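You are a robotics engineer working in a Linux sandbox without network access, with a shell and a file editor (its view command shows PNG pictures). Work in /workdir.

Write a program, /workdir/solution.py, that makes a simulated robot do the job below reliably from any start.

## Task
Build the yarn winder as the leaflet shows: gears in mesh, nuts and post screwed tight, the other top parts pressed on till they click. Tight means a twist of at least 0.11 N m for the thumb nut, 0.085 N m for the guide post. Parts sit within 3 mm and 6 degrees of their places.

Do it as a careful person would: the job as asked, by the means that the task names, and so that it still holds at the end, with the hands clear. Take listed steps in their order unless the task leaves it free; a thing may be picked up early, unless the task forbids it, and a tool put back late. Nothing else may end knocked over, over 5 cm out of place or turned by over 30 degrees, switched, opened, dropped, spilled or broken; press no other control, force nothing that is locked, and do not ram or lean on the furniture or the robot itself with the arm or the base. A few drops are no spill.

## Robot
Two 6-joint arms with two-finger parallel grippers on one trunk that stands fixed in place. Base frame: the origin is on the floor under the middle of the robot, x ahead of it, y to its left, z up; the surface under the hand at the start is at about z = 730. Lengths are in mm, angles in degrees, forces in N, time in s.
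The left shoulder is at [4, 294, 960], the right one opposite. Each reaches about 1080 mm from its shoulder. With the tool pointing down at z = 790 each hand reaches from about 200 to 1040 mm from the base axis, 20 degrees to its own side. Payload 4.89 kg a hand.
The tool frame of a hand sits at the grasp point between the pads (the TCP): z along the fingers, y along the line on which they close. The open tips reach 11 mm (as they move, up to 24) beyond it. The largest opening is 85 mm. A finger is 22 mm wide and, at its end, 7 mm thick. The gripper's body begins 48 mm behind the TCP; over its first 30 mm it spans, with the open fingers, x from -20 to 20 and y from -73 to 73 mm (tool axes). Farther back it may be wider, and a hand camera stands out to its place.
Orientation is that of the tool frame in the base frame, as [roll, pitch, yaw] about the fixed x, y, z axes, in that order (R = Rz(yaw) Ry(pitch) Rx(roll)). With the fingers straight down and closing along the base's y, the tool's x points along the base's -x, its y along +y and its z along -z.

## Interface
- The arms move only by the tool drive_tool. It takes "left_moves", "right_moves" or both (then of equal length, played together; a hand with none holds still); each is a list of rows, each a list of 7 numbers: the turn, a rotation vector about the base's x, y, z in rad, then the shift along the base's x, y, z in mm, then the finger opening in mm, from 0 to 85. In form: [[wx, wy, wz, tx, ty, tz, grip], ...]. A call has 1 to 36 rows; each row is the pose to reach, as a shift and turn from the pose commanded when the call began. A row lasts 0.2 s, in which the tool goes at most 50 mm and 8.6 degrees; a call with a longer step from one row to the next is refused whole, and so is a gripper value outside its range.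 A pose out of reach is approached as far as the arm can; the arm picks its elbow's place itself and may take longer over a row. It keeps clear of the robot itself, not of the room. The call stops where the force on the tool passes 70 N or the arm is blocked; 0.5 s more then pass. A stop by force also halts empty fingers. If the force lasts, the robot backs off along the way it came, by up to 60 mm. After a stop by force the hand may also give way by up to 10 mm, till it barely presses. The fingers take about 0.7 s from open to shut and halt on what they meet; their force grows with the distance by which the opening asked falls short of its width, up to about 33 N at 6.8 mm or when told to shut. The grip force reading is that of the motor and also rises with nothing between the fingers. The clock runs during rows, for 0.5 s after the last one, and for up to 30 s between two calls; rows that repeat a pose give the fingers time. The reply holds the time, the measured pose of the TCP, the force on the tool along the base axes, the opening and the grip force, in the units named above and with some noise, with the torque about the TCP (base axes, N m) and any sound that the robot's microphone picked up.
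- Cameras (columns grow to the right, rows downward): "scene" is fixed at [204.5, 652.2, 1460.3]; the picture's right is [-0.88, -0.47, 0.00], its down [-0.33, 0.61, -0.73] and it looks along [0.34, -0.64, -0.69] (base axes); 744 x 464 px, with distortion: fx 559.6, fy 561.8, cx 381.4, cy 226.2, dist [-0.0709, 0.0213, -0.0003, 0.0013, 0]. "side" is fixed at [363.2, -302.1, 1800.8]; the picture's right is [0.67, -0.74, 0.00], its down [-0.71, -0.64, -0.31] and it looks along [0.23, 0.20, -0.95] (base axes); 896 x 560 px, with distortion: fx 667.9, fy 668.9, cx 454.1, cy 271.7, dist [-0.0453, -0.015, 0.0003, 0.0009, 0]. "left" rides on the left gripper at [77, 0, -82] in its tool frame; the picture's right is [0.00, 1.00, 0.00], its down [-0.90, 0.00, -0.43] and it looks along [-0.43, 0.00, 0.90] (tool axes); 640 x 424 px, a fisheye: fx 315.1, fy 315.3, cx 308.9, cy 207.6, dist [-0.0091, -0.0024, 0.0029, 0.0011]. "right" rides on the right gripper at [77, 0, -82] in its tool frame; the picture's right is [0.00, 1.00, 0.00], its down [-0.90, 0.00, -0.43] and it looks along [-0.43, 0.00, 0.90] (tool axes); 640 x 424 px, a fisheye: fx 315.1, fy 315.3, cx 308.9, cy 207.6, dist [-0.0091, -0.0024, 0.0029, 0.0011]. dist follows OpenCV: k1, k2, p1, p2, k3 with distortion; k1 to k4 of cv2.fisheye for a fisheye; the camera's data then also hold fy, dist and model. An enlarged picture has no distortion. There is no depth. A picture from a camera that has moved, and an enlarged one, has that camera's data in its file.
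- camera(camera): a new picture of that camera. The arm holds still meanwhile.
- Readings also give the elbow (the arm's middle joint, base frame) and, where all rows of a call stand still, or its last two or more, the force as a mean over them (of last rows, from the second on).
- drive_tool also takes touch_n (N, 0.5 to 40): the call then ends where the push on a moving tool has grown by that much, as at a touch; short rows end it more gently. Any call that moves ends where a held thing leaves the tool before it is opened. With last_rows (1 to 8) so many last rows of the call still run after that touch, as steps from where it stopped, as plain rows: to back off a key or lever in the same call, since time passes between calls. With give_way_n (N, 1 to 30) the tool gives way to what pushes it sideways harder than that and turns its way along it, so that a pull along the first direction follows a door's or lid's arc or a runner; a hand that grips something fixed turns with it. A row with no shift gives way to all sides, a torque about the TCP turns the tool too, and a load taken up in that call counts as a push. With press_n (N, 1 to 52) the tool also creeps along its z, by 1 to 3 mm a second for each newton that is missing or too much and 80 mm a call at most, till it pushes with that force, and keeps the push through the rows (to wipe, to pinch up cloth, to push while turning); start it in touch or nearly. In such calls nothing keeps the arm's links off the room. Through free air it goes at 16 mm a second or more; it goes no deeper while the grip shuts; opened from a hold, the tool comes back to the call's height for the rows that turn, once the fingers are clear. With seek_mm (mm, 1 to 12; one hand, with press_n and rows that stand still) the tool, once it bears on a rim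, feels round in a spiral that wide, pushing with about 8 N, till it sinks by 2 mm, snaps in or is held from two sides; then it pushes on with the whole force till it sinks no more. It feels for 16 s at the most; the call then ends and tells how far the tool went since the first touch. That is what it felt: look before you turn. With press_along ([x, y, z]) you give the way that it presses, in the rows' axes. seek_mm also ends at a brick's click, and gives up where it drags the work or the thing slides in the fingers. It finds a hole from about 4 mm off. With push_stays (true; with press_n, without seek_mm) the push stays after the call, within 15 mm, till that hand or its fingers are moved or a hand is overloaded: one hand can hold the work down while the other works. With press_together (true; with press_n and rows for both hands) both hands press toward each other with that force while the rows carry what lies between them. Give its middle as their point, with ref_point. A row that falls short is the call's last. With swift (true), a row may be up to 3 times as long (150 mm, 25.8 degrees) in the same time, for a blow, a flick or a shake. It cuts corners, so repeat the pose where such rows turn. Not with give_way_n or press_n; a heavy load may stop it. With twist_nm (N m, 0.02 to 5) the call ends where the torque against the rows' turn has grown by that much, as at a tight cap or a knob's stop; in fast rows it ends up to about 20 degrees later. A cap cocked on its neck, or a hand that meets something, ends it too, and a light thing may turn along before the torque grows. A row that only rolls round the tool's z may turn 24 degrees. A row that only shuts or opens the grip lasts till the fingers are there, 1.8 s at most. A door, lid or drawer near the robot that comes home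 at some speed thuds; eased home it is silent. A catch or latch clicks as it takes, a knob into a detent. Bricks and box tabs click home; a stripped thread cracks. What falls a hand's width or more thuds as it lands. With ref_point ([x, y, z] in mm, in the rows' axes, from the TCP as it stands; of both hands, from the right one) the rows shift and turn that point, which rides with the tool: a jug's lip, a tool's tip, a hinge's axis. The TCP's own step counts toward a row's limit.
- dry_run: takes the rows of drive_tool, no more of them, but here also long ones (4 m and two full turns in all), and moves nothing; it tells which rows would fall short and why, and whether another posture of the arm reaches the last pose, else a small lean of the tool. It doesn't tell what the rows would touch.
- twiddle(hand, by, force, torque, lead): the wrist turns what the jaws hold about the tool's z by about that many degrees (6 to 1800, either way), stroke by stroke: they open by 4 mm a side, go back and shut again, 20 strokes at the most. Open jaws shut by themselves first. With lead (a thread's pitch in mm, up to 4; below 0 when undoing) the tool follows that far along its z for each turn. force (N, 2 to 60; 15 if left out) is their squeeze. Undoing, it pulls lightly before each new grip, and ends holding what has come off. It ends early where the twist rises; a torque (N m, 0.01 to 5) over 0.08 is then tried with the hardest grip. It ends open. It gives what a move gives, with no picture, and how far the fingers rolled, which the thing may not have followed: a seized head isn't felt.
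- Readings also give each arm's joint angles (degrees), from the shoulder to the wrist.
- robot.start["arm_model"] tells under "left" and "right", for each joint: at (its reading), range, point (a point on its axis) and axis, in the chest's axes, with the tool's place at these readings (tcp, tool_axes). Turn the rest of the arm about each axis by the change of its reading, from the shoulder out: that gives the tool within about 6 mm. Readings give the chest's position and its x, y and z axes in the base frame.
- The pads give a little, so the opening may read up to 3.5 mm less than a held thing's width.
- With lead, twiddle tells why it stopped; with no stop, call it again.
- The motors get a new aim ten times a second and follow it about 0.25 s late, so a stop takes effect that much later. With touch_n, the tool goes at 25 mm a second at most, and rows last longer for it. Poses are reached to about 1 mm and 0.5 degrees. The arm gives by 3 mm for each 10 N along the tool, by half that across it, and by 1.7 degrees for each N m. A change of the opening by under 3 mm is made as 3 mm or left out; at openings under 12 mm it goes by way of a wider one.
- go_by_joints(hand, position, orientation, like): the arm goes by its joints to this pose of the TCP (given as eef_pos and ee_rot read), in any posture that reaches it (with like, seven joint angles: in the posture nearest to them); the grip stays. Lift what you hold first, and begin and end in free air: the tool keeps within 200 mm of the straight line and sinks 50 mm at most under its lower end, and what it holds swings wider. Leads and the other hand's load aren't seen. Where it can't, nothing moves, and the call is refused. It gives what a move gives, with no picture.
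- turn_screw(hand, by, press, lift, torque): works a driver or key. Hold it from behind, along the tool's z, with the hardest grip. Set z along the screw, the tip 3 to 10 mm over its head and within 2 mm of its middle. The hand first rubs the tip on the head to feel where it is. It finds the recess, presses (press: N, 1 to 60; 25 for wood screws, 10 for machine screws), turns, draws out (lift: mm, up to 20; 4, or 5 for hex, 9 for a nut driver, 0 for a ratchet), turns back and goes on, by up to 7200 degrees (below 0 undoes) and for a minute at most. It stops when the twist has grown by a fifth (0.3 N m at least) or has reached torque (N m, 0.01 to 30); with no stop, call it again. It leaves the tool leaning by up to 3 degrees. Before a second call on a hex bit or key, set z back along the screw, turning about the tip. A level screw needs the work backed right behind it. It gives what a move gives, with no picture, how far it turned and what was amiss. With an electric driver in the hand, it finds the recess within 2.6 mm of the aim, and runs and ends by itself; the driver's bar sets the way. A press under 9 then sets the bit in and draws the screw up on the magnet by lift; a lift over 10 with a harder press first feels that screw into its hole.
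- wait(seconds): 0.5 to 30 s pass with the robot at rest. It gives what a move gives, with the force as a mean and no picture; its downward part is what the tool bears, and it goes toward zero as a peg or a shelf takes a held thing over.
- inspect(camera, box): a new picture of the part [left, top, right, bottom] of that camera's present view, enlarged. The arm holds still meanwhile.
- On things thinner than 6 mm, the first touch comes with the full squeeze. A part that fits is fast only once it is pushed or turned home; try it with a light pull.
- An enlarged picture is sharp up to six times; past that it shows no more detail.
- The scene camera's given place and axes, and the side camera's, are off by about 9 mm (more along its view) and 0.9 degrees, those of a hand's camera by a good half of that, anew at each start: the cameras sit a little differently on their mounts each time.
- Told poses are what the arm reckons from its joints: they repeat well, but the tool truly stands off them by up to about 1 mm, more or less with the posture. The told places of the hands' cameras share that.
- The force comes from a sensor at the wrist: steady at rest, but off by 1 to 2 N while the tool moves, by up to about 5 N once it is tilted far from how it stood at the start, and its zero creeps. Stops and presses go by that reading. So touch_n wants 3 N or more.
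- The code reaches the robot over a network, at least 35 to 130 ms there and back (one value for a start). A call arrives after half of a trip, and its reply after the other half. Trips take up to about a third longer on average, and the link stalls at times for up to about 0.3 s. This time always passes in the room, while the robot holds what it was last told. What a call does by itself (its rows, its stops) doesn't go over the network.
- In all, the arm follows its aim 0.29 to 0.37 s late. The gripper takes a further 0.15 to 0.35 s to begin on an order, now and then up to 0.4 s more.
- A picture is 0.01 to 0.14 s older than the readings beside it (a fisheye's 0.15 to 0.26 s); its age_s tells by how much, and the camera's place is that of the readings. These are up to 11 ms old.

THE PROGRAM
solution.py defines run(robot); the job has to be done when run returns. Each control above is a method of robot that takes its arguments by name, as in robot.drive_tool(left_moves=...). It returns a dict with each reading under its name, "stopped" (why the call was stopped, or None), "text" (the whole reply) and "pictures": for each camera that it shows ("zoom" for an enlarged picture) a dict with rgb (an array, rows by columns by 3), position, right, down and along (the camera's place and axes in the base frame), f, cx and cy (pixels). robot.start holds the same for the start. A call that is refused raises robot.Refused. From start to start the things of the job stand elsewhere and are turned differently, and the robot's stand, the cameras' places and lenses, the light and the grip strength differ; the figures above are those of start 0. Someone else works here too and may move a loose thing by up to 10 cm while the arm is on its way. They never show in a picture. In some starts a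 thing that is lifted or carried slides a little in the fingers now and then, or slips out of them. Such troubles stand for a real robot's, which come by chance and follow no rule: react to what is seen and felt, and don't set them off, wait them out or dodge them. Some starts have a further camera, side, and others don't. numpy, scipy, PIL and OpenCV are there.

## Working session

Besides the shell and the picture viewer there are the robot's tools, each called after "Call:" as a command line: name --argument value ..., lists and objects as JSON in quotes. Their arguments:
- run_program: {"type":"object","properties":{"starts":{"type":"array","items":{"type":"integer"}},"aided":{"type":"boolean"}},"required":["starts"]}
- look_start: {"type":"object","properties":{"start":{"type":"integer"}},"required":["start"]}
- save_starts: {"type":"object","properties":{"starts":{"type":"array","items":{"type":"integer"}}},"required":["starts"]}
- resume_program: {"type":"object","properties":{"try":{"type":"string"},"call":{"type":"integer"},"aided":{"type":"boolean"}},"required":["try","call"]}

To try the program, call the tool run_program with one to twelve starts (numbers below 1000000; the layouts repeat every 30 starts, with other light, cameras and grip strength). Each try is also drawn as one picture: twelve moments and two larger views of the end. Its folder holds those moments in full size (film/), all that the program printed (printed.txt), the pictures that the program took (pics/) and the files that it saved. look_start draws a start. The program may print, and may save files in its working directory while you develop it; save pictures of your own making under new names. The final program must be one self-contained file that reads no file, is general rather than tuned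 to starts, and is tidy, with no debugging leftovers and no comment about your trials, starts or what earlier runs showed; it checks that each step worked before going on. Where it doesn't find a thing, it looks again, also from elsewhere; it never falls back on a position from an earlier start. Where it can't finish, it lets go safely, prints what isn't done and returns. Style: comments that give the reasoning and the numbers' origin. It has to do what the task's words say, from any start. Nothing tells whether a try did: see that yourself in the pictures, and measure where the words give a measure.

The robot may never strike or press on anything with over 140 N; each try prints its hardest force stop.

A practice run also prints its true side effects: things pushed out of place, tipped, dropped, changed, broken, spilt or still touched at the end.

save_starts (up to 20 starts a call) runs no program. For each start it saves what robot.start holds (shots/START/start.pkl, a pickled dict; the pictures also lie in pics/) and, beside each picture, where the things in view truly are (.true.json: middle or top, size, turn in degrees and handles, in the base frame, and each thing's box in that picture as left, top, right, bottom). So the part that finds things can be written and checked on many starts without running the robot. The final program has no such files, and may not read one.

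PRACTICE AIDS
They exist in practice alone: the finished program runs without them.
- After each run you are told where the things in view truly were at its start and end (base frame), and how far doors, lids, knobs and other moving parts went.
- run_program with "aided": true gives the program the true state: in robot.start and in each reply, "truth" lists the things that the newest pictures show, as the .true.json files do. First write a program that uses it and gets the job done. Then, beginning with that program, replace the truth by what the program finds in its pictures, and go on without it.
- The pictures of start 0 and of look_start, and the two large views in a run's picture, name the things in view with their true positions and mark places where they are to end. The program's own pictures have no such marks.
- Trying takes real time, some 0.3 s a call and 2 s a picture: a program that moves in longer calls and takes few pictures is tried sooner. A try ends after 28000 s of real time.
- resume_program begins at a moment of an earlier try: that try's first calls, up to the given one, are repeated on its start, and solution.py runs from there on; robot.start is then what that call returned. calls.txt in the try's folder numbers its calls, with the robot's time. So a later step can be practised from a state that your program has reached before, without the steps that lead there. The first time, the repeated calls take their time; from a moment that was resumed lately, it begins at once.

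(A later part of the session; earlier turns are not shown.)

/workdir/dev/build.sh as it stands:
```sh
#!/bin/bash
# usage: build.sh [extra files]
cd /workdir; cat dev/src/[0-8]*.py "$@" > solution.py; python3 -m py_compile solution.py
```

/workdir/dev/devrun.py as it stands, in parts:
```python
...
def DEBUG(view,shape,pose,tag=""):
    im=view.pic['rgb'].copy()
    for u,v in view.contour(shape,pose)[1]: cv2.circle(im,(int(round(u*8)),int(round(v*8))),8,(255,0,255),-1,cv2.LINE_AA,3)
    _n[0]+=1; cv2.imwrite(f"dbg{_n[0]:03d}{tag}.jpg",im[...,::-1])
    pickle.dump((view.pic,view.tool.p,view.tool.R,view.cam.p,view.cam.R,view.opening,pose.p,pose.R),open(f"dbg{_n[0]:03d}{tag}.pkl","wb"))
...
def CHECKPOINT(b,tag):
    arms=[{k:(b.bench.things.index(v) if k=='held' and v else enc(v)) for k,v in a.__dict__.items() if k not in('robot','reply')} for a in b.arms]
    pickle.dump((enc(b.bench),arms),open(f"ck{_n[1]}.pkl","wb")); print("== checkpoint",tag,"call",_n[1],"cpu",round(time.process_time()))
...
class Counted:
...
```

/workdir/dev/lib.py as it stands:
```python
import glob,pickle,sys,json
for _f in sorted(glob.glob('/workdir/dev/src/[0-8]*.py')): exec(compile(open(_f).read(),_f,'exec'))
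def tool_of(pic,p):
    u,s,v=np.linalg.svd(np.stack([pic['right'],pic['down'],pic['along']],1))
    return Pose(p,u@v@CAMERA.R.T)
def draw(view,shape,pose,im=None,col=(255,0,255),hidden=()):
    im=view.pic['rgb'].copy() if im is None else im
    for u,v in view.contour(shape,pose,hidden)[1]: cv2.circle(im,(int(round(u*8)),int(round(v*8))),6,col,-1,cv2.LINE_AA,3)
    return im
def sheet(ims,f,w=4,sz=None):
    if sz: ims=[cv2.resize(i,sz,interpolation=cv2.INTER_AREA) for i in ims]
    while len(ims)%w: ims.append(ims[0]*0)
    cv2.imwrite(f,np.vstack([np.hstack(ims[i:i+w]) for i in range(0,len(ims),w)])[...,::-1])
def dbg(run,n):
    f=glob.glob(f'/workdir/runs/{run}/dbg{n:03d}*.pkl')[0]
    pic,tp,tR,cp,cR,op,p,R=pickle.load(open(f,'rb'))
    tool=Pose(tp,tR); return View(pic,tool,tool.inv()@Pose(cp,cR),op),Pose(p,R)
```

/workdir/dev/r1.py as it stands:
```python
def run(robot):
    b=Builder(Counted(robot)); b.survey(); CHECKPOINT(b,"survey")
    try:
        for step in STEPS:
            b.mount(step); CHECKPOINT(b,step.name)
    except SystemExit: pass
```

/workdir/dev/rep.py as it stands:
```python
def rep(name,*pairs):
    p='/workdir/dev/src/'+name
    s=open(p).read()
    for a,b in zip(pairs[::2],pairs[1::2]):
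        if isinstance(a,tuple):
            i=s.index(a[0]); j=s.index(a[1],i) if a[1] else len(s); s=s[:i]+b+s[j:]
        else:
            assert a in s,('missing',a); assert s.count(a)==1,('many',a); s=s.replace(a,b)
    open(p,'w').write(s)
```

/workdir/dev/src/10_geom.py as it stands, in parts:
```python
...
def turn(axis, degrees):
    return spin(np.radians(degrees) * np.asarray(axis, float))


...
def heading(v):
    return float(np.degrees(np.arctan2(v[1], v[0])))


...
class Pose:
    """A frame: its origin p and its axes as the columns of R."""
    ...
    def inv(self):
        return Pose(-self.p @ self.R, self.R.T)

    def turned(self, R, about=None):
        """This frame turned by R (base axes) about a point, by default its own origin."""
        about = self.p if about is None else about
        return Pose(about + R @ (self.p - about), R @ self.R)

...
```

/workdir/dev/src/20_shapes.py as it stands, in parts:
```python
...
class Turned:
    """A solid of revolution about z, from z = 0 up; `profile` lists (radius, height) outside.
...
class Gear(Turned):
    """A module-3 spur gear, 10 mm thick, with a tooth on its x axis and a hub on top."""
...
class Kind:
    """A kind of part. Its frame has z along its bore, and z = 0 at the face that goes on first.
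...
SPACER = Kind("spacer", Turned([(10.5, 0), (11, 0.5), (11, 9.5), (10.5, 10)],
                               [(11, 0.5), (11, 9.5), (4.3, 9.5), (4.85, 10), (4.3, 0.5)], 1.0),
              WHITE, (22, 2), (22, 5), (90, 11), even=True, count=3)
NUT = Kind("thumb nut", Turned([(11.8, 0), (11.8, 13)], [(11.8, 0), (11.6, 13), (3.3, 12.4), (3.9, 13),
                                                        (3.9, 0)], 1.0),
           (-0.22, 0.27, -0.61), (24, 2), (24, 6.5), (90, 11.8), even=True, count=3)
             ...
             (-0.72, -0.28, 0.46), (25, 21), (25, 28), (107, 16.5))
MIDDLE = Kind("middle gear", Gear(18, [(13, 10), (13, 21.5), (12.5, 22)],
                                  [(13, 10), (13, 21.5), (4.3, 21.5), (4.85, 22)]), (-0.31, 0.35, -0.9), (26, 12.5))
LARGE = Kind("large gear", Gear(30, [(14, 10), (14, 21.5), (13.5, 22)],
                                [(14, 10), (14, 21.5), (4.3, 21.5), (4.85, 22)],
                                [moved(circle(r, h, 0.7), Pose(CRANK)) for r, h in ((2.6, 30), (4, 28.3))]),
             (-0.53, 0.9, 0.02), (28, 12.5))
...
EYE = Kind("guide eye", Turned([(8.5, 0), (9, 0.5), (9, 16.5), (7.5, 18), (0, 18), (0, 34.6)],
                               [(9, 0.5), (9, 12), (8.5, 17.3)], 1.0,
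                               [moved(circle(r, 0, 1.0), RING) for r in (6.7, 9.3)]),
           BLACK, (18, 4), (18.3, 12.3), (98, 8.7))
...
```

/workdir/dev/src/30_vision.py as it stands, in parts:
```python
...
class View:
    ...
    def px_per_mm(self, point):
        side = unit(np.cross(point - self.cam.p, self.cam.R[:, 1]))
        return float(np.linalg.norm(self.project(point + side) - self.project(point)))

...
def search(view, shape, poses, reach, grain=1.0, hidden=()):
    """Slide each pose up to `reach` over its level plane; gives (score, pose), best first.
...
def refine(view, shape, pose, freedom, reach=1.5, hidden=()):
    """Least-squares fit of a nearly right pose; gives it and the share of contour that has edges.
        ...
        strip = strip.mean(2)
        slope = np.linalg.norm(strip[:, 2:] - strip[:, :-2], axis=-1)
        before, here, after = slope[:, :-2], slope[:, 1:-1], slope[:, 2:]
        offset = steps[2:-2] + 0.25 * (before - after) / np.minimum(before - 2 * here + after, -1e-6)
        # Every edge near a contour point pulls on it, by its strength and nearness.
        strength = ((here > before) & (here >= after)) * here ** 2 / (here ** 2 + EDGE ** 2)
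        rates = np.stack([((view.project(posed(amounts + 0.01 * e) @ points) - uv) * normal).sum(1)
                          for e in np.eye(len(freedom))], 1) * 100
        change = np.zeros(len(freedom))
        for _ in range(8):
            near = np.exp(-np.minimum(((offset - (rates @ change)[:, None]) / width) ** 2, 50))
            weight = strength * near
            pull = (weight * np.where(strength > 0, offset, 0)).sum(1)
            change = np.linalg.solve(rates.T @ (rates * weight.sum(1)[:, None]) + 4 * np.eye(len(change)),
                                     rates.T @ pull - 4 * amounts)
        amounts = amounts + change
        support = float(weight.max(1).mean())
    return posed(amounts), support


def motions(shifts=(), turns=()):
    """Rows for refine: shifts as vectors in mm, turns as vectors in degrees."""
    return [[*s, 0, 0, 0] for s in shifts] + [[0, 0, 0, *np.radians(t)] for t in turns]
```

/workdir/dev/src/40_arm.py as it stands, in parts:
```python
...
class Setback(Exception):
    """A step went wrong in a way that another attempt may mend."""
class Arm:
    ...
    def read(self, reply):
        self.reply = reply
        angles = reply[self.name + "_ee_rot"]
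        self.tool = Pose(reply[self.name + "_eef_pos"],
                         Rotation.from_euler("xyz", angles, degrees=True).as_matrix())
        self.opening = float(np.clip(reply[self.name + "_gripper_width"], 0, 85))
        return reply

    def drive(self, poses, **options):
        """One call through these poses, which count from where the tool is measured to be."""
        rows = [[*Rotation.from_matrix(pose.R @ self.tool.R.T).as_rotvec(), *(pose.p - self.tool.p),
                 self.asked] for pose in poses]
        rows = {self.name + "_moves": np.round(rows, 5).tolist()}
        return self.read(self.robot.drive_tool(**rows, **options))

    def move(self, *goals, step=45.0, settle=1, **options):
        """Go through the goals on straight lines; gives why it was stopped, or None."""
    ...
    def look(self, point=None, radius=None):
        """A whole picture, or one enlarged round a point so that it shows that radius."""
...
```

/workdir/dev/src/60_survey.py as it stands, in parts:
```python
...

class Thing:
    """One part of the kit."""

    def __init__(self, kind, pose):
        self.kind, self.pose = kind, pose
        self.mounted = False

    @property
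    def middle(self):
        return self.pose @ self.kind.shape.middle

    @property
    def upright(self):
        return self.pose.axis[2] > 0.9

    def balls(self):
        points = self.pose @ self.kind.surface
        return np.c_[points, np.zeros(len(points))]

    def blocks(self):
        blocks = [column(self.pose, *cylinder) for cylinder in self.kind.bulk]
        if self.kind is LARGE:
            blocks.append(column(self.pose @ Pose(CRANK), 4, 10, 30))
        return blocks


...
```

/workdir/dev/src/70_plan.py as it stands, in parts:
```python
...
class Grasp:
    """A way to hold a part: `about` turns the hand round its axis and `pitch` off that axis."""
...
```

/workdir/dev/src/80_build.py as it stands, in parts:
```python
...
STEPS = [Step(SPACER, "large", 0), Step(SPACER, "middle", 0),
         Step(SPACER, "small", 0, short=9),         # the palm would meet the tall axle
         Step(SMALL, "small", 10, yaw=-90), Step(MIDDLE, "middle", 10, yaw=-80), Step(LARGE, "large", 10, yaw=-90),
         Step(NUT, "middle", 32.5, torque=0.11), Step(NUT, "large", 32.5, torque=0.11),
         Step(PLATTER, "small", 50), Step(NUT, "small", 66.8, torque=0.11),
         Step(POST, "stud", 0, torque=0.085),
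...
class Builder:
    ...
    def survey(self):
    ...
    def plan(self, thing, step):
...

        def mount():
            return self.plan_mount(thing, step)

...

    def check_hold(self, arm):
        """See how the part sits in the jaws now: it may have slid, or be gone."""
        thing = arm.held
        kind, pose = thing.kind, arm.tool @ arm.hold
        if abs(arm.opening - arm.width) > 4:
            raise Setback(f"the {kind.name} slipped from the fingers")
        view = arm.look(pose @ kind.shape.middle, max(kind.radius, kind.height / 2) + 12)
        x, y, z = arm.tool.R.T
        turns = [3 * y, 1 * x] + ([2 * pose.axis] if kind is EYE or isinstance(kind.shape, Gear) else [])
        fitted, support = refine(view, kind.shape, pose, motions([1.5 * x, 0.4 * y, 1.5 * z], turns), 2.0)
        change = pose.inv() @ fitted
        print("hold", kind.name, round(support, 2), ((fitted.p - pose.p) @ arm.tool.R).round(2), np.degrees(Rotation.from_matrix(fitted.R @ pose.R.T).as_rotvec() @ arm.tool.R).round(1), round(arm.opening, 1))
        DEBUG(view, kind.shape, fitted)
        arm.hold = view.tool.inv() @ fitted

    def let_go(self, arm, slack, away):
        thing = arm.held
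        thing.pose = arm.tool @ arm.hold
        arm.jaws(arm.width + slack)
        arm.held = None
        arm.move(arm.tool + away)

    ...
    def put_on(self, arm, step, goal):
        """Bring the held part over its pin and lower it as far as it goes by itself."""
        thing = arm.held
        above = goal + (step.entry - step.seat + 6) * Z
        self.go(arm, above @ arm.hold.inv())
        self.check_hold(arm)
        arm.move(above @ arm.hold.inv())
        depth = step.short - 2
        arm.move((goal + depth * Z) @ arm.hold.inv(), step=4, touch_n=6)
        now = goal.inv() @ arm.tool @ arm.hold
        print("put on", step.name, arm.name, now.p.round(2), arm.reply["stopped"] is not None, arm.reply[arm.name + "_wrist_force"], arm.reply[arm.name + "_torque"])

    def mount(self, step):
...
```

View /tmp/o.png

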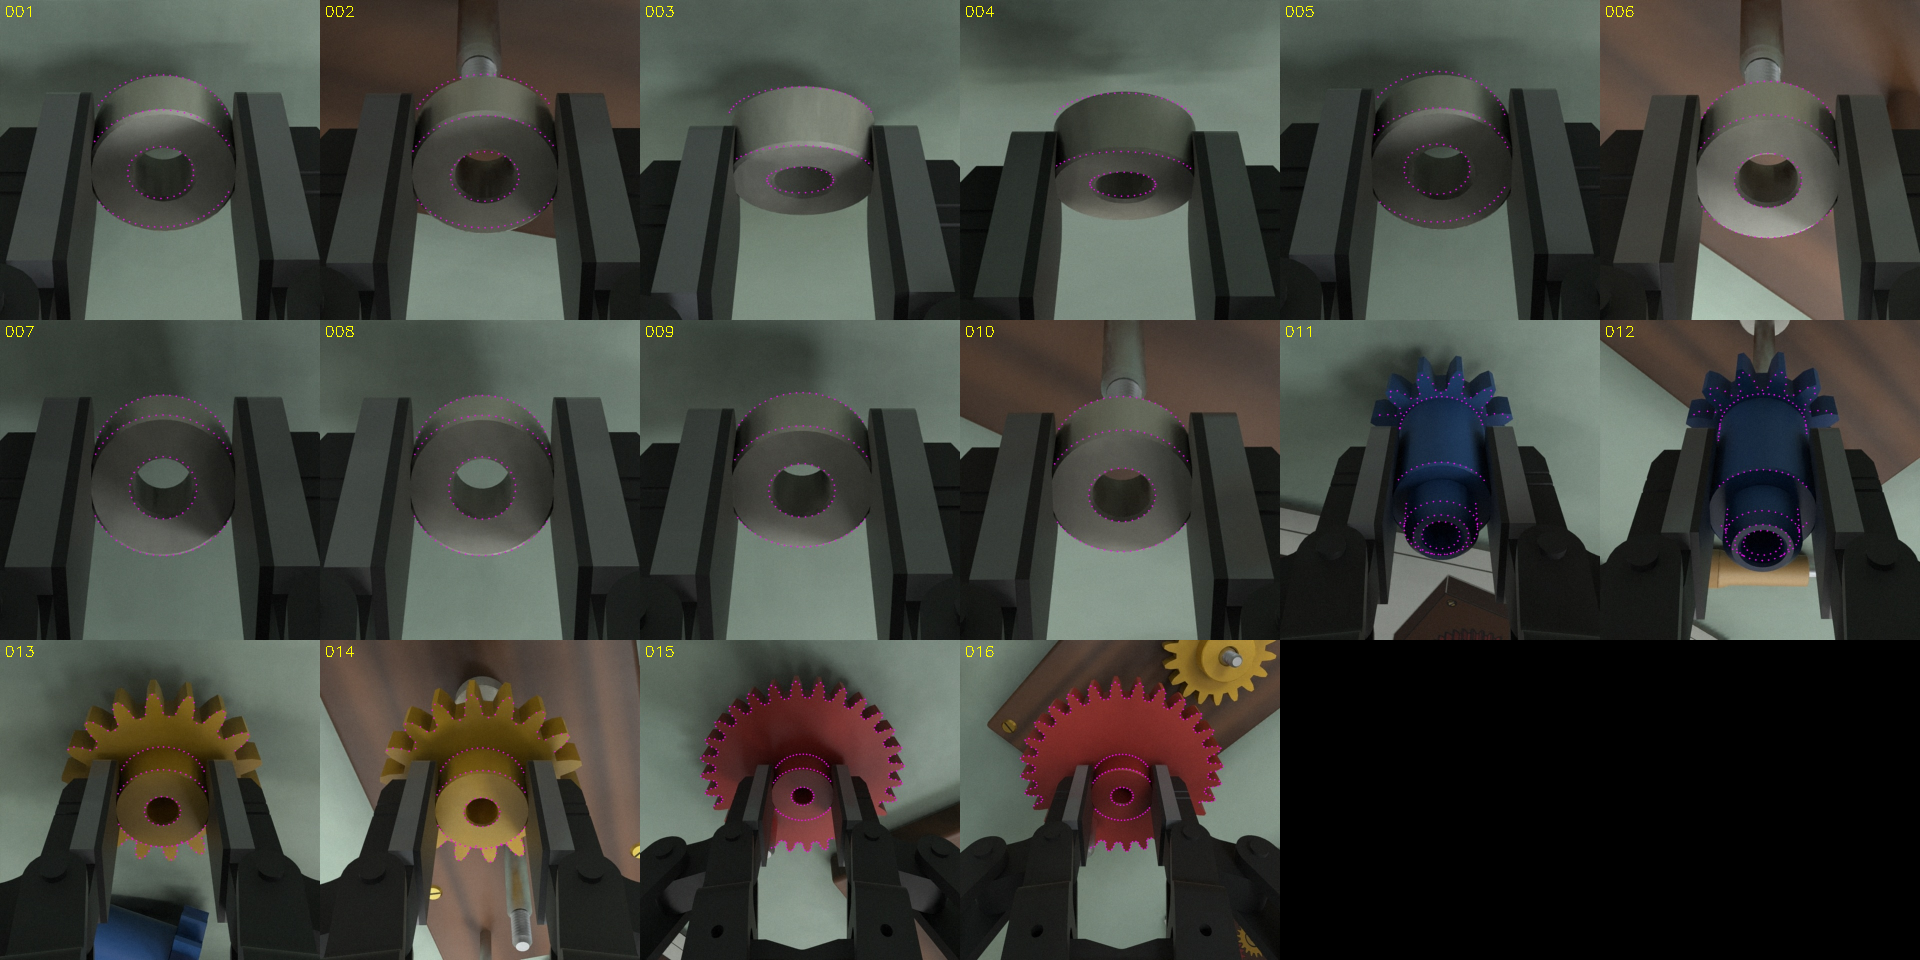

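```bash
cd /workdir && cat > /tmp/p.py <<'EOF'
exec(open('dev/rep.py').read())
rep('20_shapes.py',
('NUT = Kind("thumb nut"','MIDDLE = Kind'),
'''NUT = Kind("thumb nut", Turned([(8, 0), (8, 2.5), (12, 2.5), (12, 12.5), (11.5, 13)],
                               [(12, 2.8), (11.8, 12.7), (3.3, 12.4), (3.9, 13)], 1.0),
           (-0.22, 0.27, -0.61), (24, 3.5), (24, 7.5), (90, 12), count=3)
SMALL = Kind("small gear", Gear(12, [(12, 10), (12, 39.5), (11.5, 40), (8, 40), (8, 47.8), (6.3, 50)],
                                [(12, 10), (12, 39.5), (8, 47.8), (6.3, 50), (4.4, 50)]),
             (-0.72, -0.28, 0.46), (24, 21), (24, 28), (107, 16.5))
''')
rep('30_vision.py',
'''            change = np.linalg.solve(rates.T @ (rates * weight.sum(1)[:, None]) + 4 * np.eye(len(change)),
                                     rates.T @ pull - 4 * amounts)
''','''            change = np.linalg.solve(rates.T @ (rates * weight.sum(1)[:, None]) + prior * np.eye(len(change)),
                                     rates.T @ pull - prior * amounts)
''',
'''        change = np.zeros(len(freedom))
''','''        # The errors of neighbouring points go together: a contour is worth about ten measurements.
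        change, prior = np.zeros(len(freedom)), len(points) / 10 * max(0.15 * scale, 0.3, width / 3) ** 2
''')
EOF
python3 /tmp/p.py
cat > /tmp/t.py <<'EOF'
exec(open('/workdir/dev/lib.py').read())
import time
kinds=[SPACER]*10+[SMALL]*2+[MIDDLE]*2+[LARGE]*2+[NUT]*2
# dead-reckoned holds
spec={1:(0,0),2:(0,0),3:(315,-26),4:(315,-26),5:(0,0),6:(0,0),7:(60,14),8:(60,14),9:(30,0),10:(30,0)}
ims=[]
for n,k in enumerate(kinds,1):
    v,fit=dbg('008_start0',n)
    about,pitch=spec.get(n,(0,0))
    g=Grasp(k,Pose([0,0,0]),0,pitch,0)
    hold=g.hold
    if k is NUT: hold=hold+1.5*Z*-1*-1*0
    pose=v.tool@hold
    if isinstance(k.shape,Gear):
        a=heading(fit.R[:,0])-heading(pose.R[:,0]); pose=pose.turned(turn(Z,a))
    t=time.time()
    x,y,z=v.tool.R.T
    s,p1=search(v,k.shape,[pose],2.5,0.3)[0]
    p2,sup=refine(v,k.shape,p1,motions([1*x,0.4*y,0.4*z],[0.5*y]+([2*pose.axis] if isinstance(k.shape,Gear) else [])),0.6)
    p3,sup3=refine(v,k.shape,p2,motions([3*x,0.4*y,3*z],[5*y]+([2*pose.axis] if isinstance(k.shape,Gear) else [])),0.6)
    f=lambda p:(((p.p-pose.p)@v.tool.R).round(2),np.degrees(Rotation.from_matrix(p.R@pose.R.T).as_rotvec()@v.tool.R).round(1))
    print(n,k.name,round(s,2),f(p1)[0],round(sup,2),*f(p2),round(sup3,2),*f(p3),round(time.time()-t,2))
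    ims.append(draw(v,k.shape,p2))
sheet(ims[8:],'/tmp/o.png',5,(380,380))
EOF
python3 /tmp/t.py
```

```text
1 spacer 0.49 [1.06 0.   0.  ] 0.68 [0.83 0.13 0.19] [-0.   0.1 -0. ] 0.81 [0.29 0.14 0.94] [-0.  0.  0.] 0.04
2 spacer 0.47 [ 1.09  0.01 -0.03] 0.65 [0.87 0.1  0.13] [-0.   0.1 -0. ] 0.77 [0.34 0.12 0.9 ] [ 0.   0.1 -0. ] 0.04
3 spacer 0.45 [ 0.  0. -0.] 0.73 [ 0.14  0.14 -0.08] [ 0.  -0.1  0. ] 0.8 [ 0.36  0.17 -0.52] [ 0.  -0.5  0. ] 0.03
4 spacer 0.5 [ 0.61  0.29 -0.38] 0.72 [ 0.38  0.18 -0.45] [ 0.  -0.1  0. ] 0.75 [ 0.37  0.16 -0.54] [ 0.  -0.5  0. ] 0.03
5 spacer 0.49 [0.35 0.   0.  ] 0.79 [0.36 0.11 0.06] [0. 0. 0.] 0.79 [0.19 0.12 0.26] [-0.  -0.1  0. ] 0.04
6 spacer 0.52 [ 0.37  0.   -0.02] 0.75 [ 0.38  0.11 -0.02] [ 0.  -0.1  0. ] 0.76 [0.27 0.12 0.08] [-0.  -0.4  0. ] 0.03
7 spacer 0.42 [-0.3  -0.   -0.07] 0.65 [-0.21  0.07 -0.19] [-0. -0.  0.] 0.72 [ 0.08  0.09 -0.59] [-0.  -0.1  0. ] 0.04
8 spacer 0.43 [-0.6  -0.   -0.15] 0.64 [-0.21  0.12 -0.24] [-0. -0.  0.] 0.72 [ 0.13  0.13 -0.72] [-0. -0.  0.] 0.04
9 spacer 0.45 [0.71 0.   0.  ] 0.69 [0.77 0.09 0.12] [0. 0. 0.] 0.71 [0.51 0.09 0.45] [ 0.  -0.1 -0. ] 0.03
10 spacer 0.51 [ 0.71  0.29 -0.  ] 0.75 [0.77 0.16 0.1 ] [-0.  0.  0.] 0.76 [0.61 0.15 0.32] [0. 0. 0.] 0.03
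11 small gear 0.49 [0.62 0.26 0.  ] 0.53 [ 0.52  0.17 -0.03] [-0.   0.  -0.9] 0.54 [0.13 0.17 0.14] [ 0.  -0.4 -1.2] 0.05
12 small gear 0.49 [ 0.33 -0.25 -0.01] 0.52 [ 0.46 -0.42  0.01] [ 0.  -0.   0.1] 0.52 [ 0.45 -0.45 -0.03] [ 0.  -0.1  0.2] 0.05
13 middle gear 0.57 [-0.34  0.28 -0.  ] 0.65 [-0.39  0.11 -0.01] [ 0.  -0.1 -0. ] 0.65 [-0.49  0.09  0.04] [ 0.  -0.2 -0. ] 0.05
14 middle gear 0.53 [-0.68 -0.   -0.  ] 0.59 [-0.42  0.11 -0.02] [-0.  -0.1 -0. ] 0.62 [-0.73  0.12  0.06] [ 0.  -0.8 -0. ] 0.05
15 large gear 0.58 [ 0. -0. -0.] 0.64 [ 0.1   0.06 -0.14] [ 0.  0. -0.] 0.66 [ 0.38  0.06 -0.51] [-0.   0.1 -0. ] 0.1
16 large gear 0.56 [ 0.  0. -0.] 0.66 [ 0.16  0.04 -0.22] [0. 0. 0.] 0.69 [ 0.41  0.05 -0.55] [0.  0.1 0. ] 0.08
17 thumb nut 0.72 [-1.06 -0.   -0.  ] 0.73 [-0.89  0.02  0.02] [-0. -0.  0.] 0.72 [-1.2   0.02  0.33] [-0.  -0.3  0. ] 0.03
18 thumb nut 0.67 [-0.88 -0.   -0.24] 0.75 [-0.74  0.02 -0.22] [-0. -0.  0.] 0.74 [-0.79  0.03 -0.17] [-0.  -0.2  0. ] 0.04
```

View /tmp/o.png

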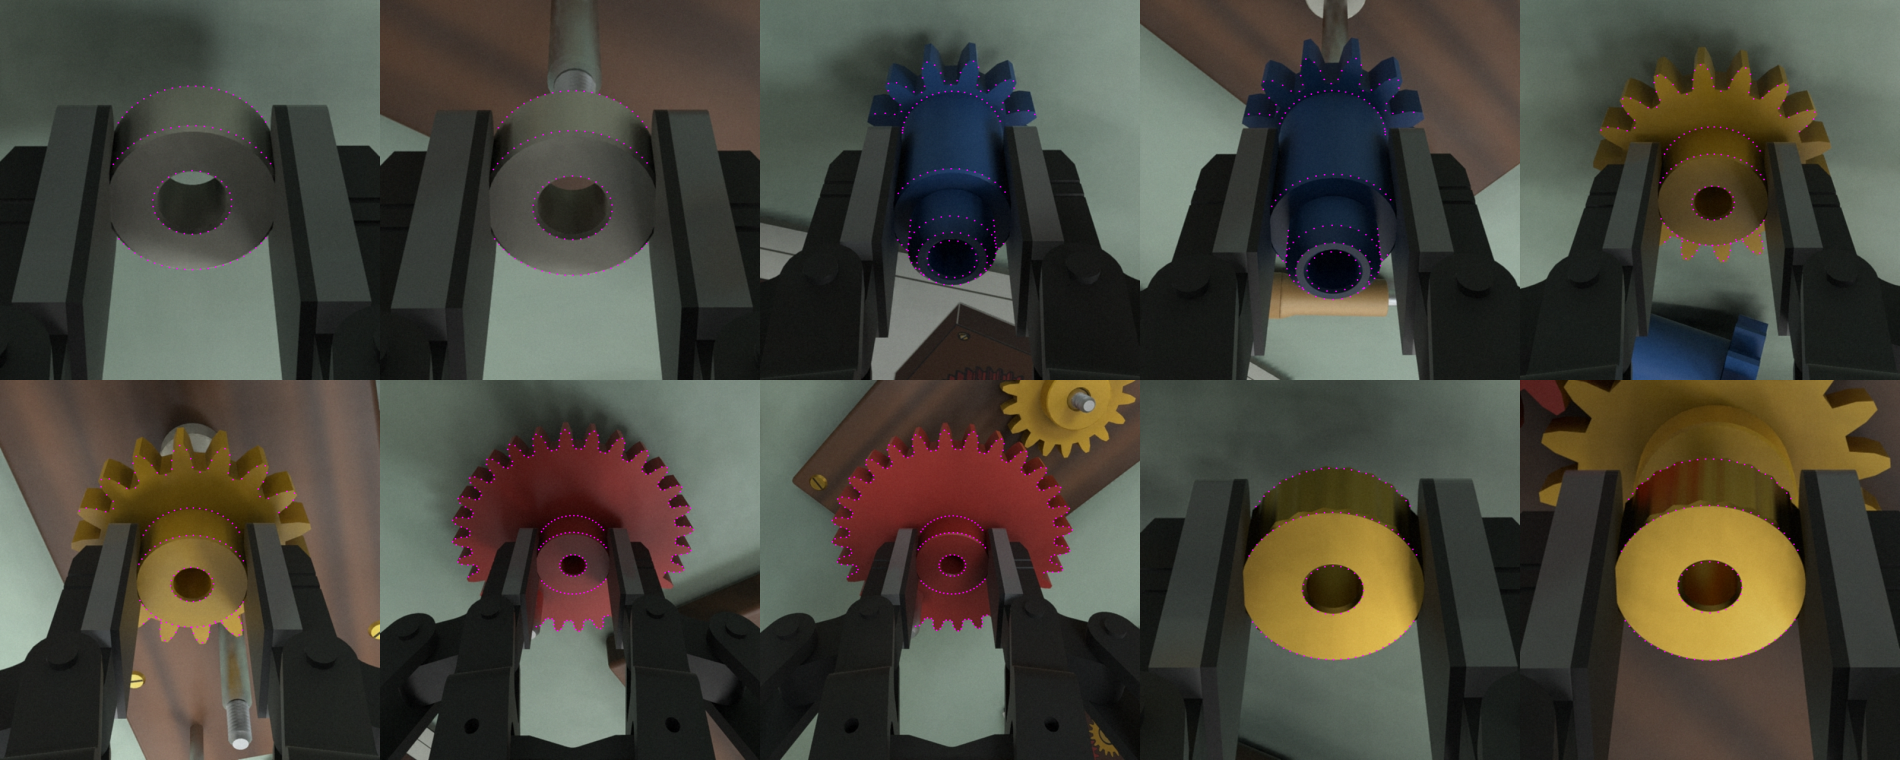

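```bash
cd /workdir && cat > /tmp/t.py <<'EOF'
exec(open('/workdir/dev/lib.py').read())
ims=[]
k=SMALL
for n in (11,12):
    v,fit=dbg('008_start0',n)
    g=Grasp(k,Pose([0,0,0]),0,0,0)
    pose=v.tool@g.hold
    a=heading(fit.R[:,0])-heading(pose.R[:,0]); pose=pose.turned(turn(Z,a))
    x,y,z=v.tool.R.T
    s,p1=search(v,k.shape,[pose],2.5,0.3)[0]
    p2,sup=refine(v,k.shape,p1,motions([1*x,0.1*y,0.4*z],[0.5*y]+([2*pose.axis] if isinstance(k.shape,Gear) else [])),0.6)
    im=(255*(v.pic['rgb']/255.)**0.5).astype(np.uint8)
    print(im.shape,v.px_per_mm(pose.p),(p2.p-pose.p)@v.tool.R)
    ims.append(draw(v,k.shape,p2,im,(255,255,0)))
sheet(ims,'/tmp/o.png',2,(900,900))
EOF
python3 /tmp/t.py
```

```text
(640, 640, 3) 6.571157685403632 [ 0.50485414  0.22727051 -0.00527525]
(640, 640, 3) 7.077200755492836 [ 0.47762413 -0.26945847 -0.00730126]
```

View /tmp/o.png

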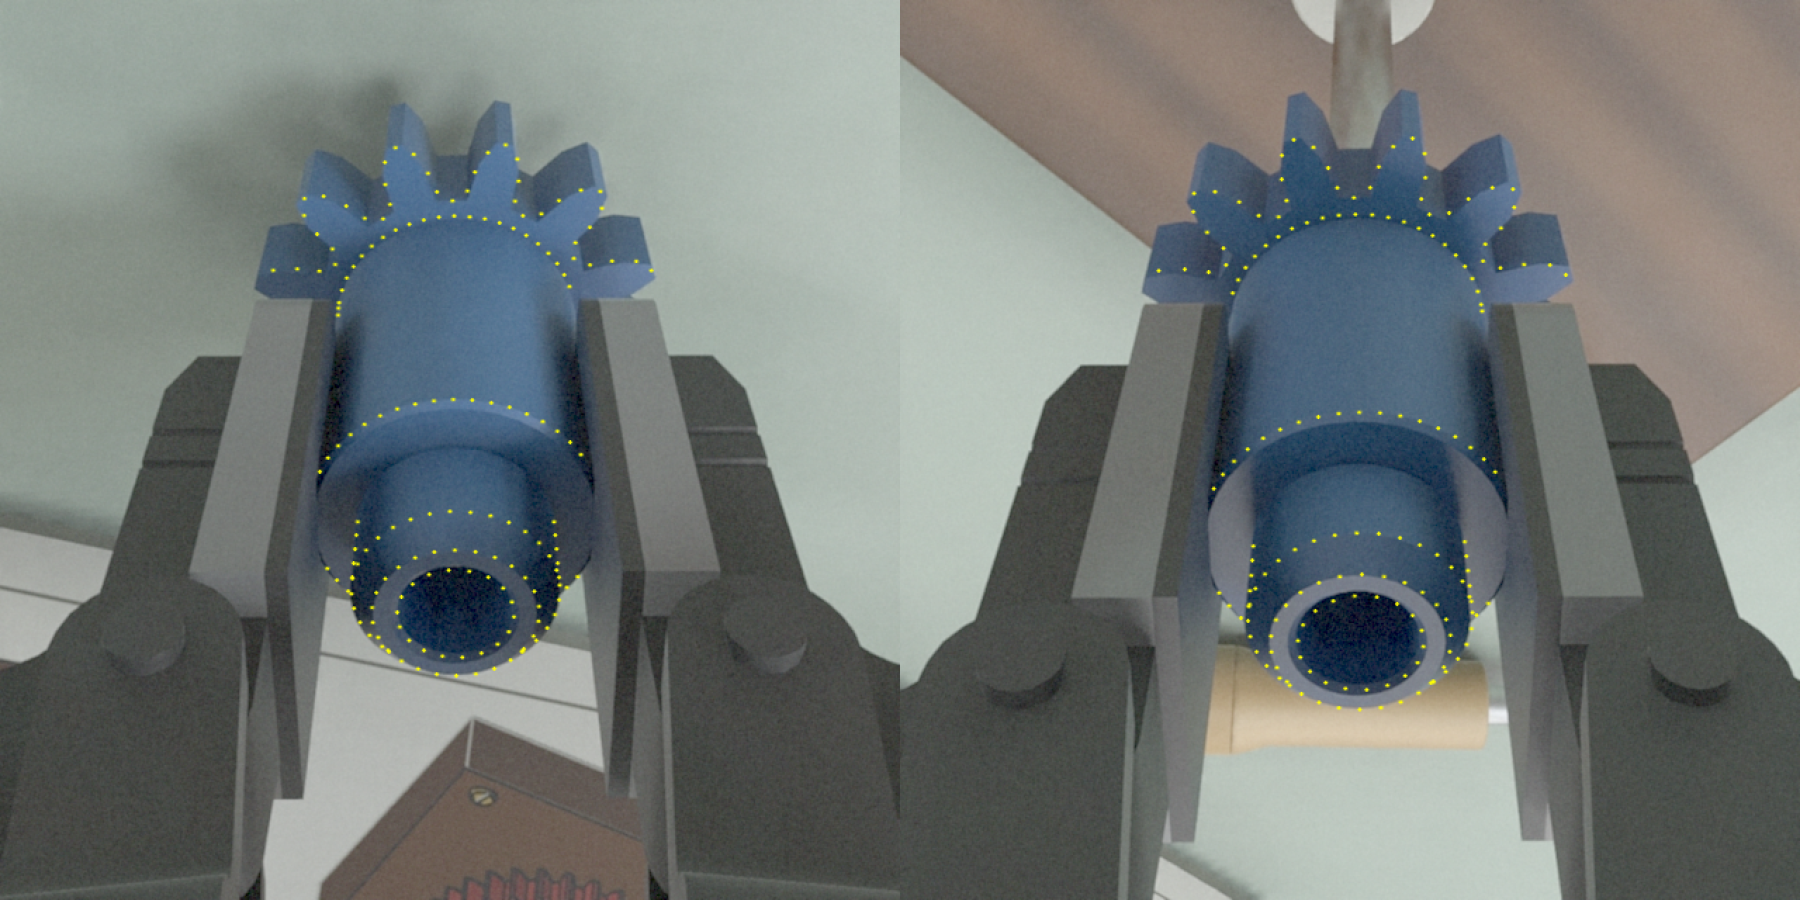

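```bash
cd /workdir && cat > /tmp/p.py <<'EOF'
exec(open('dev/rep.py').read())
rep('20_shapes.py','(6.3, 50), (4.4, 50)]','(6.3, 50), (4.85, 50)]')
rep('80_build.py',
('    def check_hold(self, arm):','    def let_go'),
'''    def check_hold(self, arm):
        """See how the part sits in the jaws now: it may have slid, or be gone."""
        kind, pose = arm.held.kind, arm.tool @ arm.hold
        if abs(arm.opening - arm.width) > 4:
            raise Setback(f"the {kind.name} slipped from the fingers")
        view = arm.look(pose @ kind.shape.middle, max(kind.radius, kind.height / 2) + 12)
        pose = view.tool @ arm.hold
        fitted, support = fit_held(view, kind, pose)
        print("hold", kind.name, round(support, 2), ((fitted.p - pose.p) @ arm.tool.R).round(2), np.degrees(Rotation.from_matrix(fitted.R @ pose.R.T).as_rotvec() @ arm.tool.R).round(1), round(arm.opening, 1))
        DEBUG(view, kind.shape, fitted)
        arm.hold = view.tool.inv() @ fitted

''',
('        depth = step.short - 2','    def mount'),
'''        end = step.entry - step.seat if step.torque else step.short
        arm.move((goal + (end - 2) * Z) @ arm.hold.inv(), step=4, touch_n=6)
        now = goal.inv() @ arm.tool @ arm.hold
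        print("put on", step.name, arm.name, now.p.round(2), arm.reply["stopped"] is not None, arm.reply[arm.name + "_wrist_force"], arm.reply[arm.name + "_torque"])
        if now.p[2] > end + 1.5 and not step.click:
            arm.drive([arm.tool] * 2, press_n=8, seek_mm=3)
            now = goal.inv() @ arm.tool @ arm.hold
            print("seek", now.p.round(2), arm.reply["text"])

''')
rep('60_survey.py','class Thing:','''def fit_held(view, kind, pose):
    """The pose of a part between the pads, last known as `pose`, and the share of contour seen."""
    x, y, z = view.tool.R.T
    middle = pose @ kind.shape.middle
    twist = [2 * pose.axis] if kind is EYE or isinstance(kind.shape, Gear) else []

    def fitted(poses, reach, slide, tilt):
        found = search(view, kind.shape, poses, reach, 0.3 if reach < 3 else 0.6)[0][1]
        found = found + (pose.p - found.p) @ y * y          # the pads keep it centred between them
        return refine(view, kind.shape, found, motions([slide * x, 0.3 * y, slide * z], [tilt * y] + twist), 0.6)

    # Mostly it sits as it did. Else it has slid along the pads or swung about the line between them.
    same = fitted([pose], 2.0, 0.7, 0.5)
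    slid = fitted([pose.turned(turn(y, tilt), middle) + -drop * Z
                   for drop in (0, 2.5, 5, 8) for tilt in (0, -5, 5, -10, 10, -16, 16)], 6.0, 2.0, 3.0)
    print("   same", round(same[1], 2), "slid", round(slid[1], 2), ((slid[0].p - pose.p) @ view.tool.R).round(1))
    return slid if slid[1] > same[1] + 0.08 else same


class Thing:''')
EOF
python3 /tmp/p.py && dev/build.sh dev/devrun.py dev/r1.py
```

```text
(no output)
```

Call:
run_program --starts '[0]' --aided true

```text
start 0: the program crashed; ended at 201 s after 128 calls; force stops 0; side effects: none; picture: runs/009_start0/film.png
truly, at the start (base frame, mm): gear spacer middle [609.0, -443.0, 735.0], turned 133.0 degrees; gear spacer middle [812.0, -411.0, 735.0], turned 45.0 degrees; gear spacer middle [550.0, -279.0, 735.0], turned 164.0 degrees; large gear middle [659.0, -246.0, 745.0], turned 26.0 degrees; middle gear middle [447.0, -79.0, 741.0], turned 4.0 degrees; small gear middle [765.0, -67.0, 755.0], turned -28.0 degrees; thumb nut middle [501.0, -12.0, 736.0], turned -32.0 degrees; thumb nut middle [583.0, 300.0, 736.0], turned -140.0 degrees; thumb nut middle [618.0, 397.0, 736.0], turned -115.0 degrees; crank handle middle [497.0, -189.0, 741.0], turned -105.0 degrees; yarn platter middle [606.0, 193.0, 738.0], turned 49.0 degrees; winding cone middle [450.0, 225.0, 752.0], turned -55.0 degrees; tension spool middle [920.0, -283.0, 741.0], turned -139.0 degrees; guide post middle [748.0, 134.0, 740.0], turned 129.0 degrees; guide eye middle [817.0, 295.0, 738.0], turned -145.0 degrees; yarn winder leaflet middle [917.0, -32.0, 863.0], turned -90.0 degrees
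truly, at the end (base frame, mm): gear spacer middle [620.0, -32.0, 755.0], turned 132.0 degrees; gear spacer middle [620.0, 14.0, 755.0], turned 20.0 degrees; gear spacer middle [620.0, -105.0, 755.0], turned 179.0 degrees; large gear middle [659.0, -246.0, 745.0], turned 26.0 degrees; middle gear middle [447.0, -79.0, 741.0], turned 4.0 degrees; small gear middle [773.0, 28.0, 755.0], turned -23.0 degrees; thumb nut middle [501.0, -12.0, 736.0], turned -32.0 degrees; thumb nut middle [583.0, 300.0, 736.0], turned -140.0 degrees; thumb nut middle [618.0, 397.0, 736.0], turned -115.0 degrees; crank handle middle [497.0, -189.0, 741.0], turned -105.0 degrees; yarn platter middle [606.0, 193.0, 738.0], turned 49.0 degrees; winding cone middle [450.0, 225.0, 752.0], turned -55.0 degrees; tension spool middle [920.0, -283.0, 741.0], turned -139.0 degrees; guide post middle [748.0, 134.0, 740.0], turned 129.0 degrees; guide eye middle [817.0, 295.0, 738.0], turned -145.0 degrees; yarn winder leaflet middle [917.0, -32.0, 863.0], turned -90.0 degrees
.02  0.01  0.04] [-0. -0.  0.] 22.0
set down [ 0.1  0.2 -0.4] True [-0.7, 0.0, 0.7]
plan mount right 45 0 36 [620. -32. 751.]
locate spacer [ 495.3 -326.   735.8] 0.8 0.61
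plan mount right 45 0 36 [620. -32. 751.]
grip 22.0 22 26.8 [-0.4  0.   0.1] [-0.5, 0.1, 0.6]
   same 0.68 slid 0.47 [-2.9  0.1  4.3]
hold spacer 0.68 [0.55 0.38 0.35] [0.  0.1 0. ] 22.0
   same 0.76 slid 0.73 [-0.7  0.1  0.8]
hold spacer 0.76 [-0.12  0.1   0.14] [ 0.  0. -0.] 22.0
put on spacer on the middle right [-0.45  0.11  0.1 ] False [-1.4, -0.6, 3.0] [-0.01, 0.0, 0.01]
== checkpoint put call 87 cpu 18
== checkpoint spacer on the middle call 89 cpu 18
plan shift right 45 14 36 [ 495. -326.  730.]
locate spacer [ 811.2 -410.2  735.8] 0.79 0.67
plan shift right 45 14 36 [ 495. -326.  731.]
grip 20.7 22 32.4 [-0.2 -0.  -0.4] [-0.5, -0.1, -0.2]
   same 0.53 slid 0.55 [0.6 0.2 0.4]
hold spacer 0.53 [0.26 0.33 0.15] [0. 0. 0.] 20.7
   same 0.69 slid 0.58 [-0.7  0.1  1.5]
hold spacer 0.69 [ 0.    0.11 -0.  ] [-0. -0.  0.] 20.7
set down [ 0.2  0.1 -0.5] True [-0.5, 0.1, 0.4]
plan mount right 30 0 36 [620.  14. 751.]
locate spacer [ 495.5 -325.8  735.7] 0.78 0.62
plan mount right 30 0 36 [620.  14. 751.]
grip 22.0 22 32.7 [-0.1  0.2  0.3] [-0.2, 0.3, 0.2]
   same 0.53 slid 0.5 [ 1.1  0.2 -0.8]
hold spacer 0.53 [0.14 0.33 0.15] [ 0.   0.1 -0. ] 22.0
   same 0.7 slid 0.72 [-0.3  0.2  0.3]
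hold spacer 0.7 [-0.21  0.18  0.14] [0.  0.1 0. ] 21.3
put on spacer on the small right [-0.53  0.19  7.06] False [-3.8, 0.9, -0.9] [0.02, 0.07, 0.02]
== checkpoint put call 116 cpu 21
== checkpoint spacer on the small call 118 cpu 21
locate small gear [763.9 -66.6 755.8] 0.59 0.59
plan mount right 15 0 38 [620.  14. 761.]
locate small gear [763.8 -66.6 755.8] 0.56 0.58
plan mount right 15 0 38 [620.  14. 761.]
grip 14.8 24 0.0 [-0.2  0.3 -0.6] [0.3, 0.3, 0.6]
Traceback (most recent call last):
  File "solution.py", line 1457, in run
    b.mount(step); CHECKPOINT(b,step.name)
    ~~~~~~~^^^^^^
  File "solution.py", line 1404, in mount
    purpose, arm, goal = self.take(thing, step)
                         ~~~~~~~~~^^^^^^^^^^^^^
  File "solution.py", line 1345, in take
    raise Setback(f"the jaws didn't shut on the {thing.kind.name}")
<run_path>.Setback: the jaws didn't shut on the small gear
```

```bash
cd /workdir && cat > /tmp/p.py <<'EOF'
exec(open('dev/rep.py').read())
rep('80_build.py',
'''        arm.hold = view.tool.inv() @ fitted
''','''        # Across the pads their own centring is surer than the picture.
        arm.hold = view.tool.inv() @ fitted
        arm.hold = arm.hold + -(arm.hold @ kind.shape.middle)[1] * Y
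''')
EOF
python3 /tmp/p.py
cat > dev/r1.py <<'EOF'
def run(robot):
    b=Builder(Counted(robot)); b.survey(); CHECKPOINT(b,"survey")
    try:
        for step in STEPS:
            for i in range(5):
                try: b.mount(step); break
                except Setback as e: print("SETBACK",e)
            CHECKPOINT(b,step.name)
    except SystemExit: pass
EOF
dev/build.sh dev/devrun.py dev/r1.py
```

```text
(no output)
```

Call:
run_program --starts '[0]' --aided true

```text
start 0: the program ran to its end; ended at 283 s after 181 calls; force stops 0; side effects: yw nut1 is still touched; picture: runs/010_start0/film.png
truly, at the start (base frame, mm): gear spacer middle [609.0, -443.0, 735.0], turned 133.0 degrees; gear spacer middle [812.0, -411.0, 735.0], turned 45.0 degrees; gear spacer middle [550.0, -279.0, 735.0], turned 164.0 degrees; large gear middle [659.0, -246.0, 745.0], turned 26.0 degrees; middle gear middle [447.0, -79.0, 741.0], turned 4.0 degrees; small gear middle [765.0, -67.0, 755.0], turned -28.0 degrees; thumb nut middle [501.0, -12.0, 736.0], turned -32.0 degrees; thumb nut middle [583.0, 300.0, 736.0], turned -140.0 degrees; thumb nut middle [618.0, 397.0, 736.0], turned -115.0 degrees; crank handle middle [497.0, -189.0, 741.0], turned -105.0 degrees; yarn platter middle [606.0, 193.0, 738.0], turned 49.0 degrees; winding cone middle [450.0, 225.0, 752.0], turned -55.0 degrees; tension spool middle [920.0, -283.0, 741.0], turned -139.0 degrees; guide post middle [748.0, 134.0, 740.0], turned 129.0 degrees; guide eye middle [817.0, 295.0, 738.0], turned -145.0 degrees; yarn winder leaflet middle [917.0, -32.0, 863.0], turned -90.0 degrees
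truly, at the end (base frame, mm): gear spacer middle [620.0, -32.0, 755.0], turned 132.0 degrees; gear spacer middle [620.0, 14.0, 755.0], turned 55.0 degrees; gear spacer middle [620.0, -105.0, 755.0], turned 179.0 degrees; large gear middle [620.0, -105.0, 775.0], turned -78.0 degrees; middle gear middle [620.0, -32.0, 771.0], turned 60.0 degrees; small gear middle [620.0, 14.0, 785.0], turned 0.0 degrees; thumb nut middle [619.0, -33.0, 799.0], turned -16.0 degrees; thumb nut middle [583.0, 300.0, 736.0], turned -140.0 degrees; thumb nut middle [618.0, 397.0, 736.0], turned -115.0 degrees; crank handle middle [497.0, -189.0, 741.0], turned -105.0 degrees; yarn platter middle [606.0, 193.0, 738.0], turned 49.0 degrees; winding cone middle [450.0, 225.0, 752.0], turned -55.0 degrees; tension spool middle [920.0, -283.0, 741.0], turned -139.0 degrees; guide post middle [748.0, 134.0, 740.0], turned 129.0 degrees; guide eye middle [817.0, 295.0, 738.0], turned -145.0 degrees; yarn winder leaflet middle [917.0, -32.0, 863.0], turned -90.0 degrees
u 20
== checkpoint spacer on the small call 119 cpu 20
locate small gear [764.3 -66.8 756. ] 0.62 0.58
plan mount right 15 0 38 [620.  14. 761.]
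locate small gear [764.4 -66.7 755.9] 0.56 0.57
plan mount right 15 0 38 [620.  14. 761.]
grip 23.6 24 32.0 [ 0.  -1.  -0.2] [0.2, 0.1, -0.1]
   same 0.58 slid 0.58 [-0.  -0.1 -0.1]
hold small gear 0.58 [-0.06 -0.13 -0.09] [-0.   0.  -0.4] 23.6
   same 0.61 slid 0.68 [-0.7  0.   0.5]
hold small gear 0.61 [-0.06  0.02  0.07] [0.  0.1 0.1] 23.6
put on small gear on the small right [-0.14  0.47 -0.08] True [0.2, -0.4, 0.7] [0.06, 0.04, 0.02]
== checkpoint put call 133 cpu 21
== checkpoint small gear on the small call 135 cpu 21
locate middle gear [446.6 -78.3 742. ] 0.58 0.7
plan mount right 15 0 40 [620. -32. 761.]
locate middle gear [446.6 -78.4 742. ] 0.6 0.66
plan mount right 15 0 40 [620. -32. 761.]
grip 26.0 26 32.7 [-0.3 -0.3 -0.1] [-0.2, 0.0, 0.7]
   same 0.65 slid 0.67 [ 0.1 -0.1  0.2]
hold middle gear 0.65 [ 0.19 -0.12  0.11] [0.  0.1 0. ] 26.0
   same 0.58 slid 0.59 [-0.3 -0.   0.2]
hold middle gear 0.58 [-0.02 -0.04 -0.02] [-0. -0. -0.] 26.0
put on middle gear on the middle right [-0.18 -0.06  0.24] True [-0.3, 0.1, 1.1] [0.01, -0.04, 0.02]
== checkpoint put call 149 cpu 23
== checkpoint middle gear on the middle call 151 cpu 23
locate large gear [ 659.5 -245.5  742. ] 0.47 0.68
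plan mount right 45 0 42 [ 620. -105.  761.]
locate large gear [ 659.6 -246.   742.1] 0.51 0.57
plan mount right 45 0 42 [ 620. -105.  761.]
grip 26.8 28 32.1 [ 0.2 -0.4 -0.4] [0.2, -0.4, 0.4]
   same 0.61 slid 0.62 [ 0.4 -0.1 -0.4]
hold large gear 0.61 [ 0.39 -0.09 -0.28] [ 0.  -0.1  0.2] 26.8
   same 0.66 slid 0.66 [ 0.  -0.1 -0.1]
hold large gear 0.66 [-0.   -0.07 -0.05] [-0.  0.  0.] 26.8
put on large gear on the large right [-0.28 -0.34  0.67] True [-0.2, 0.7, 1.1] [0.04, 0.0, 0.02]
== checkpoint put call 165 cpu 24
== checkpoint large gear on the large call 167 cpu 24
locate thumb nut [501.  -11.9 737.4] 0.49 0.68
plan mount right 30 0 38 [620. -32. 783.]
locate thumb nut [500.8 -11.6 737.4] 0.51 0.68
plan mount right 30 0 38 [620. -32. 783.]
grip 23.6 24 32.6 [-0.5 -0.4  0.1] [0.3, -0.2, 0.3]
   same 0.67 slid 0.74 [-0.8  0.   0.8]
hold thumb nut 0.67 [-0.47 -0.02  0.43] [ 0.   0.1 -0. ] 23.6
   same 0.72 slid 0.75 [-0.6 -0.   0.6]
hold thumb nut 0.72 [-0.16 -0.01  0.17] [ 0.   0.1 -0. ] 23.6
put on thumb nut on the middle right [-0.35  0.2   9.45] False [0.9, 0.5, 0.3] [0.04, -0.02, 0.02]
== checkpoint put call 181 cpu 25
```

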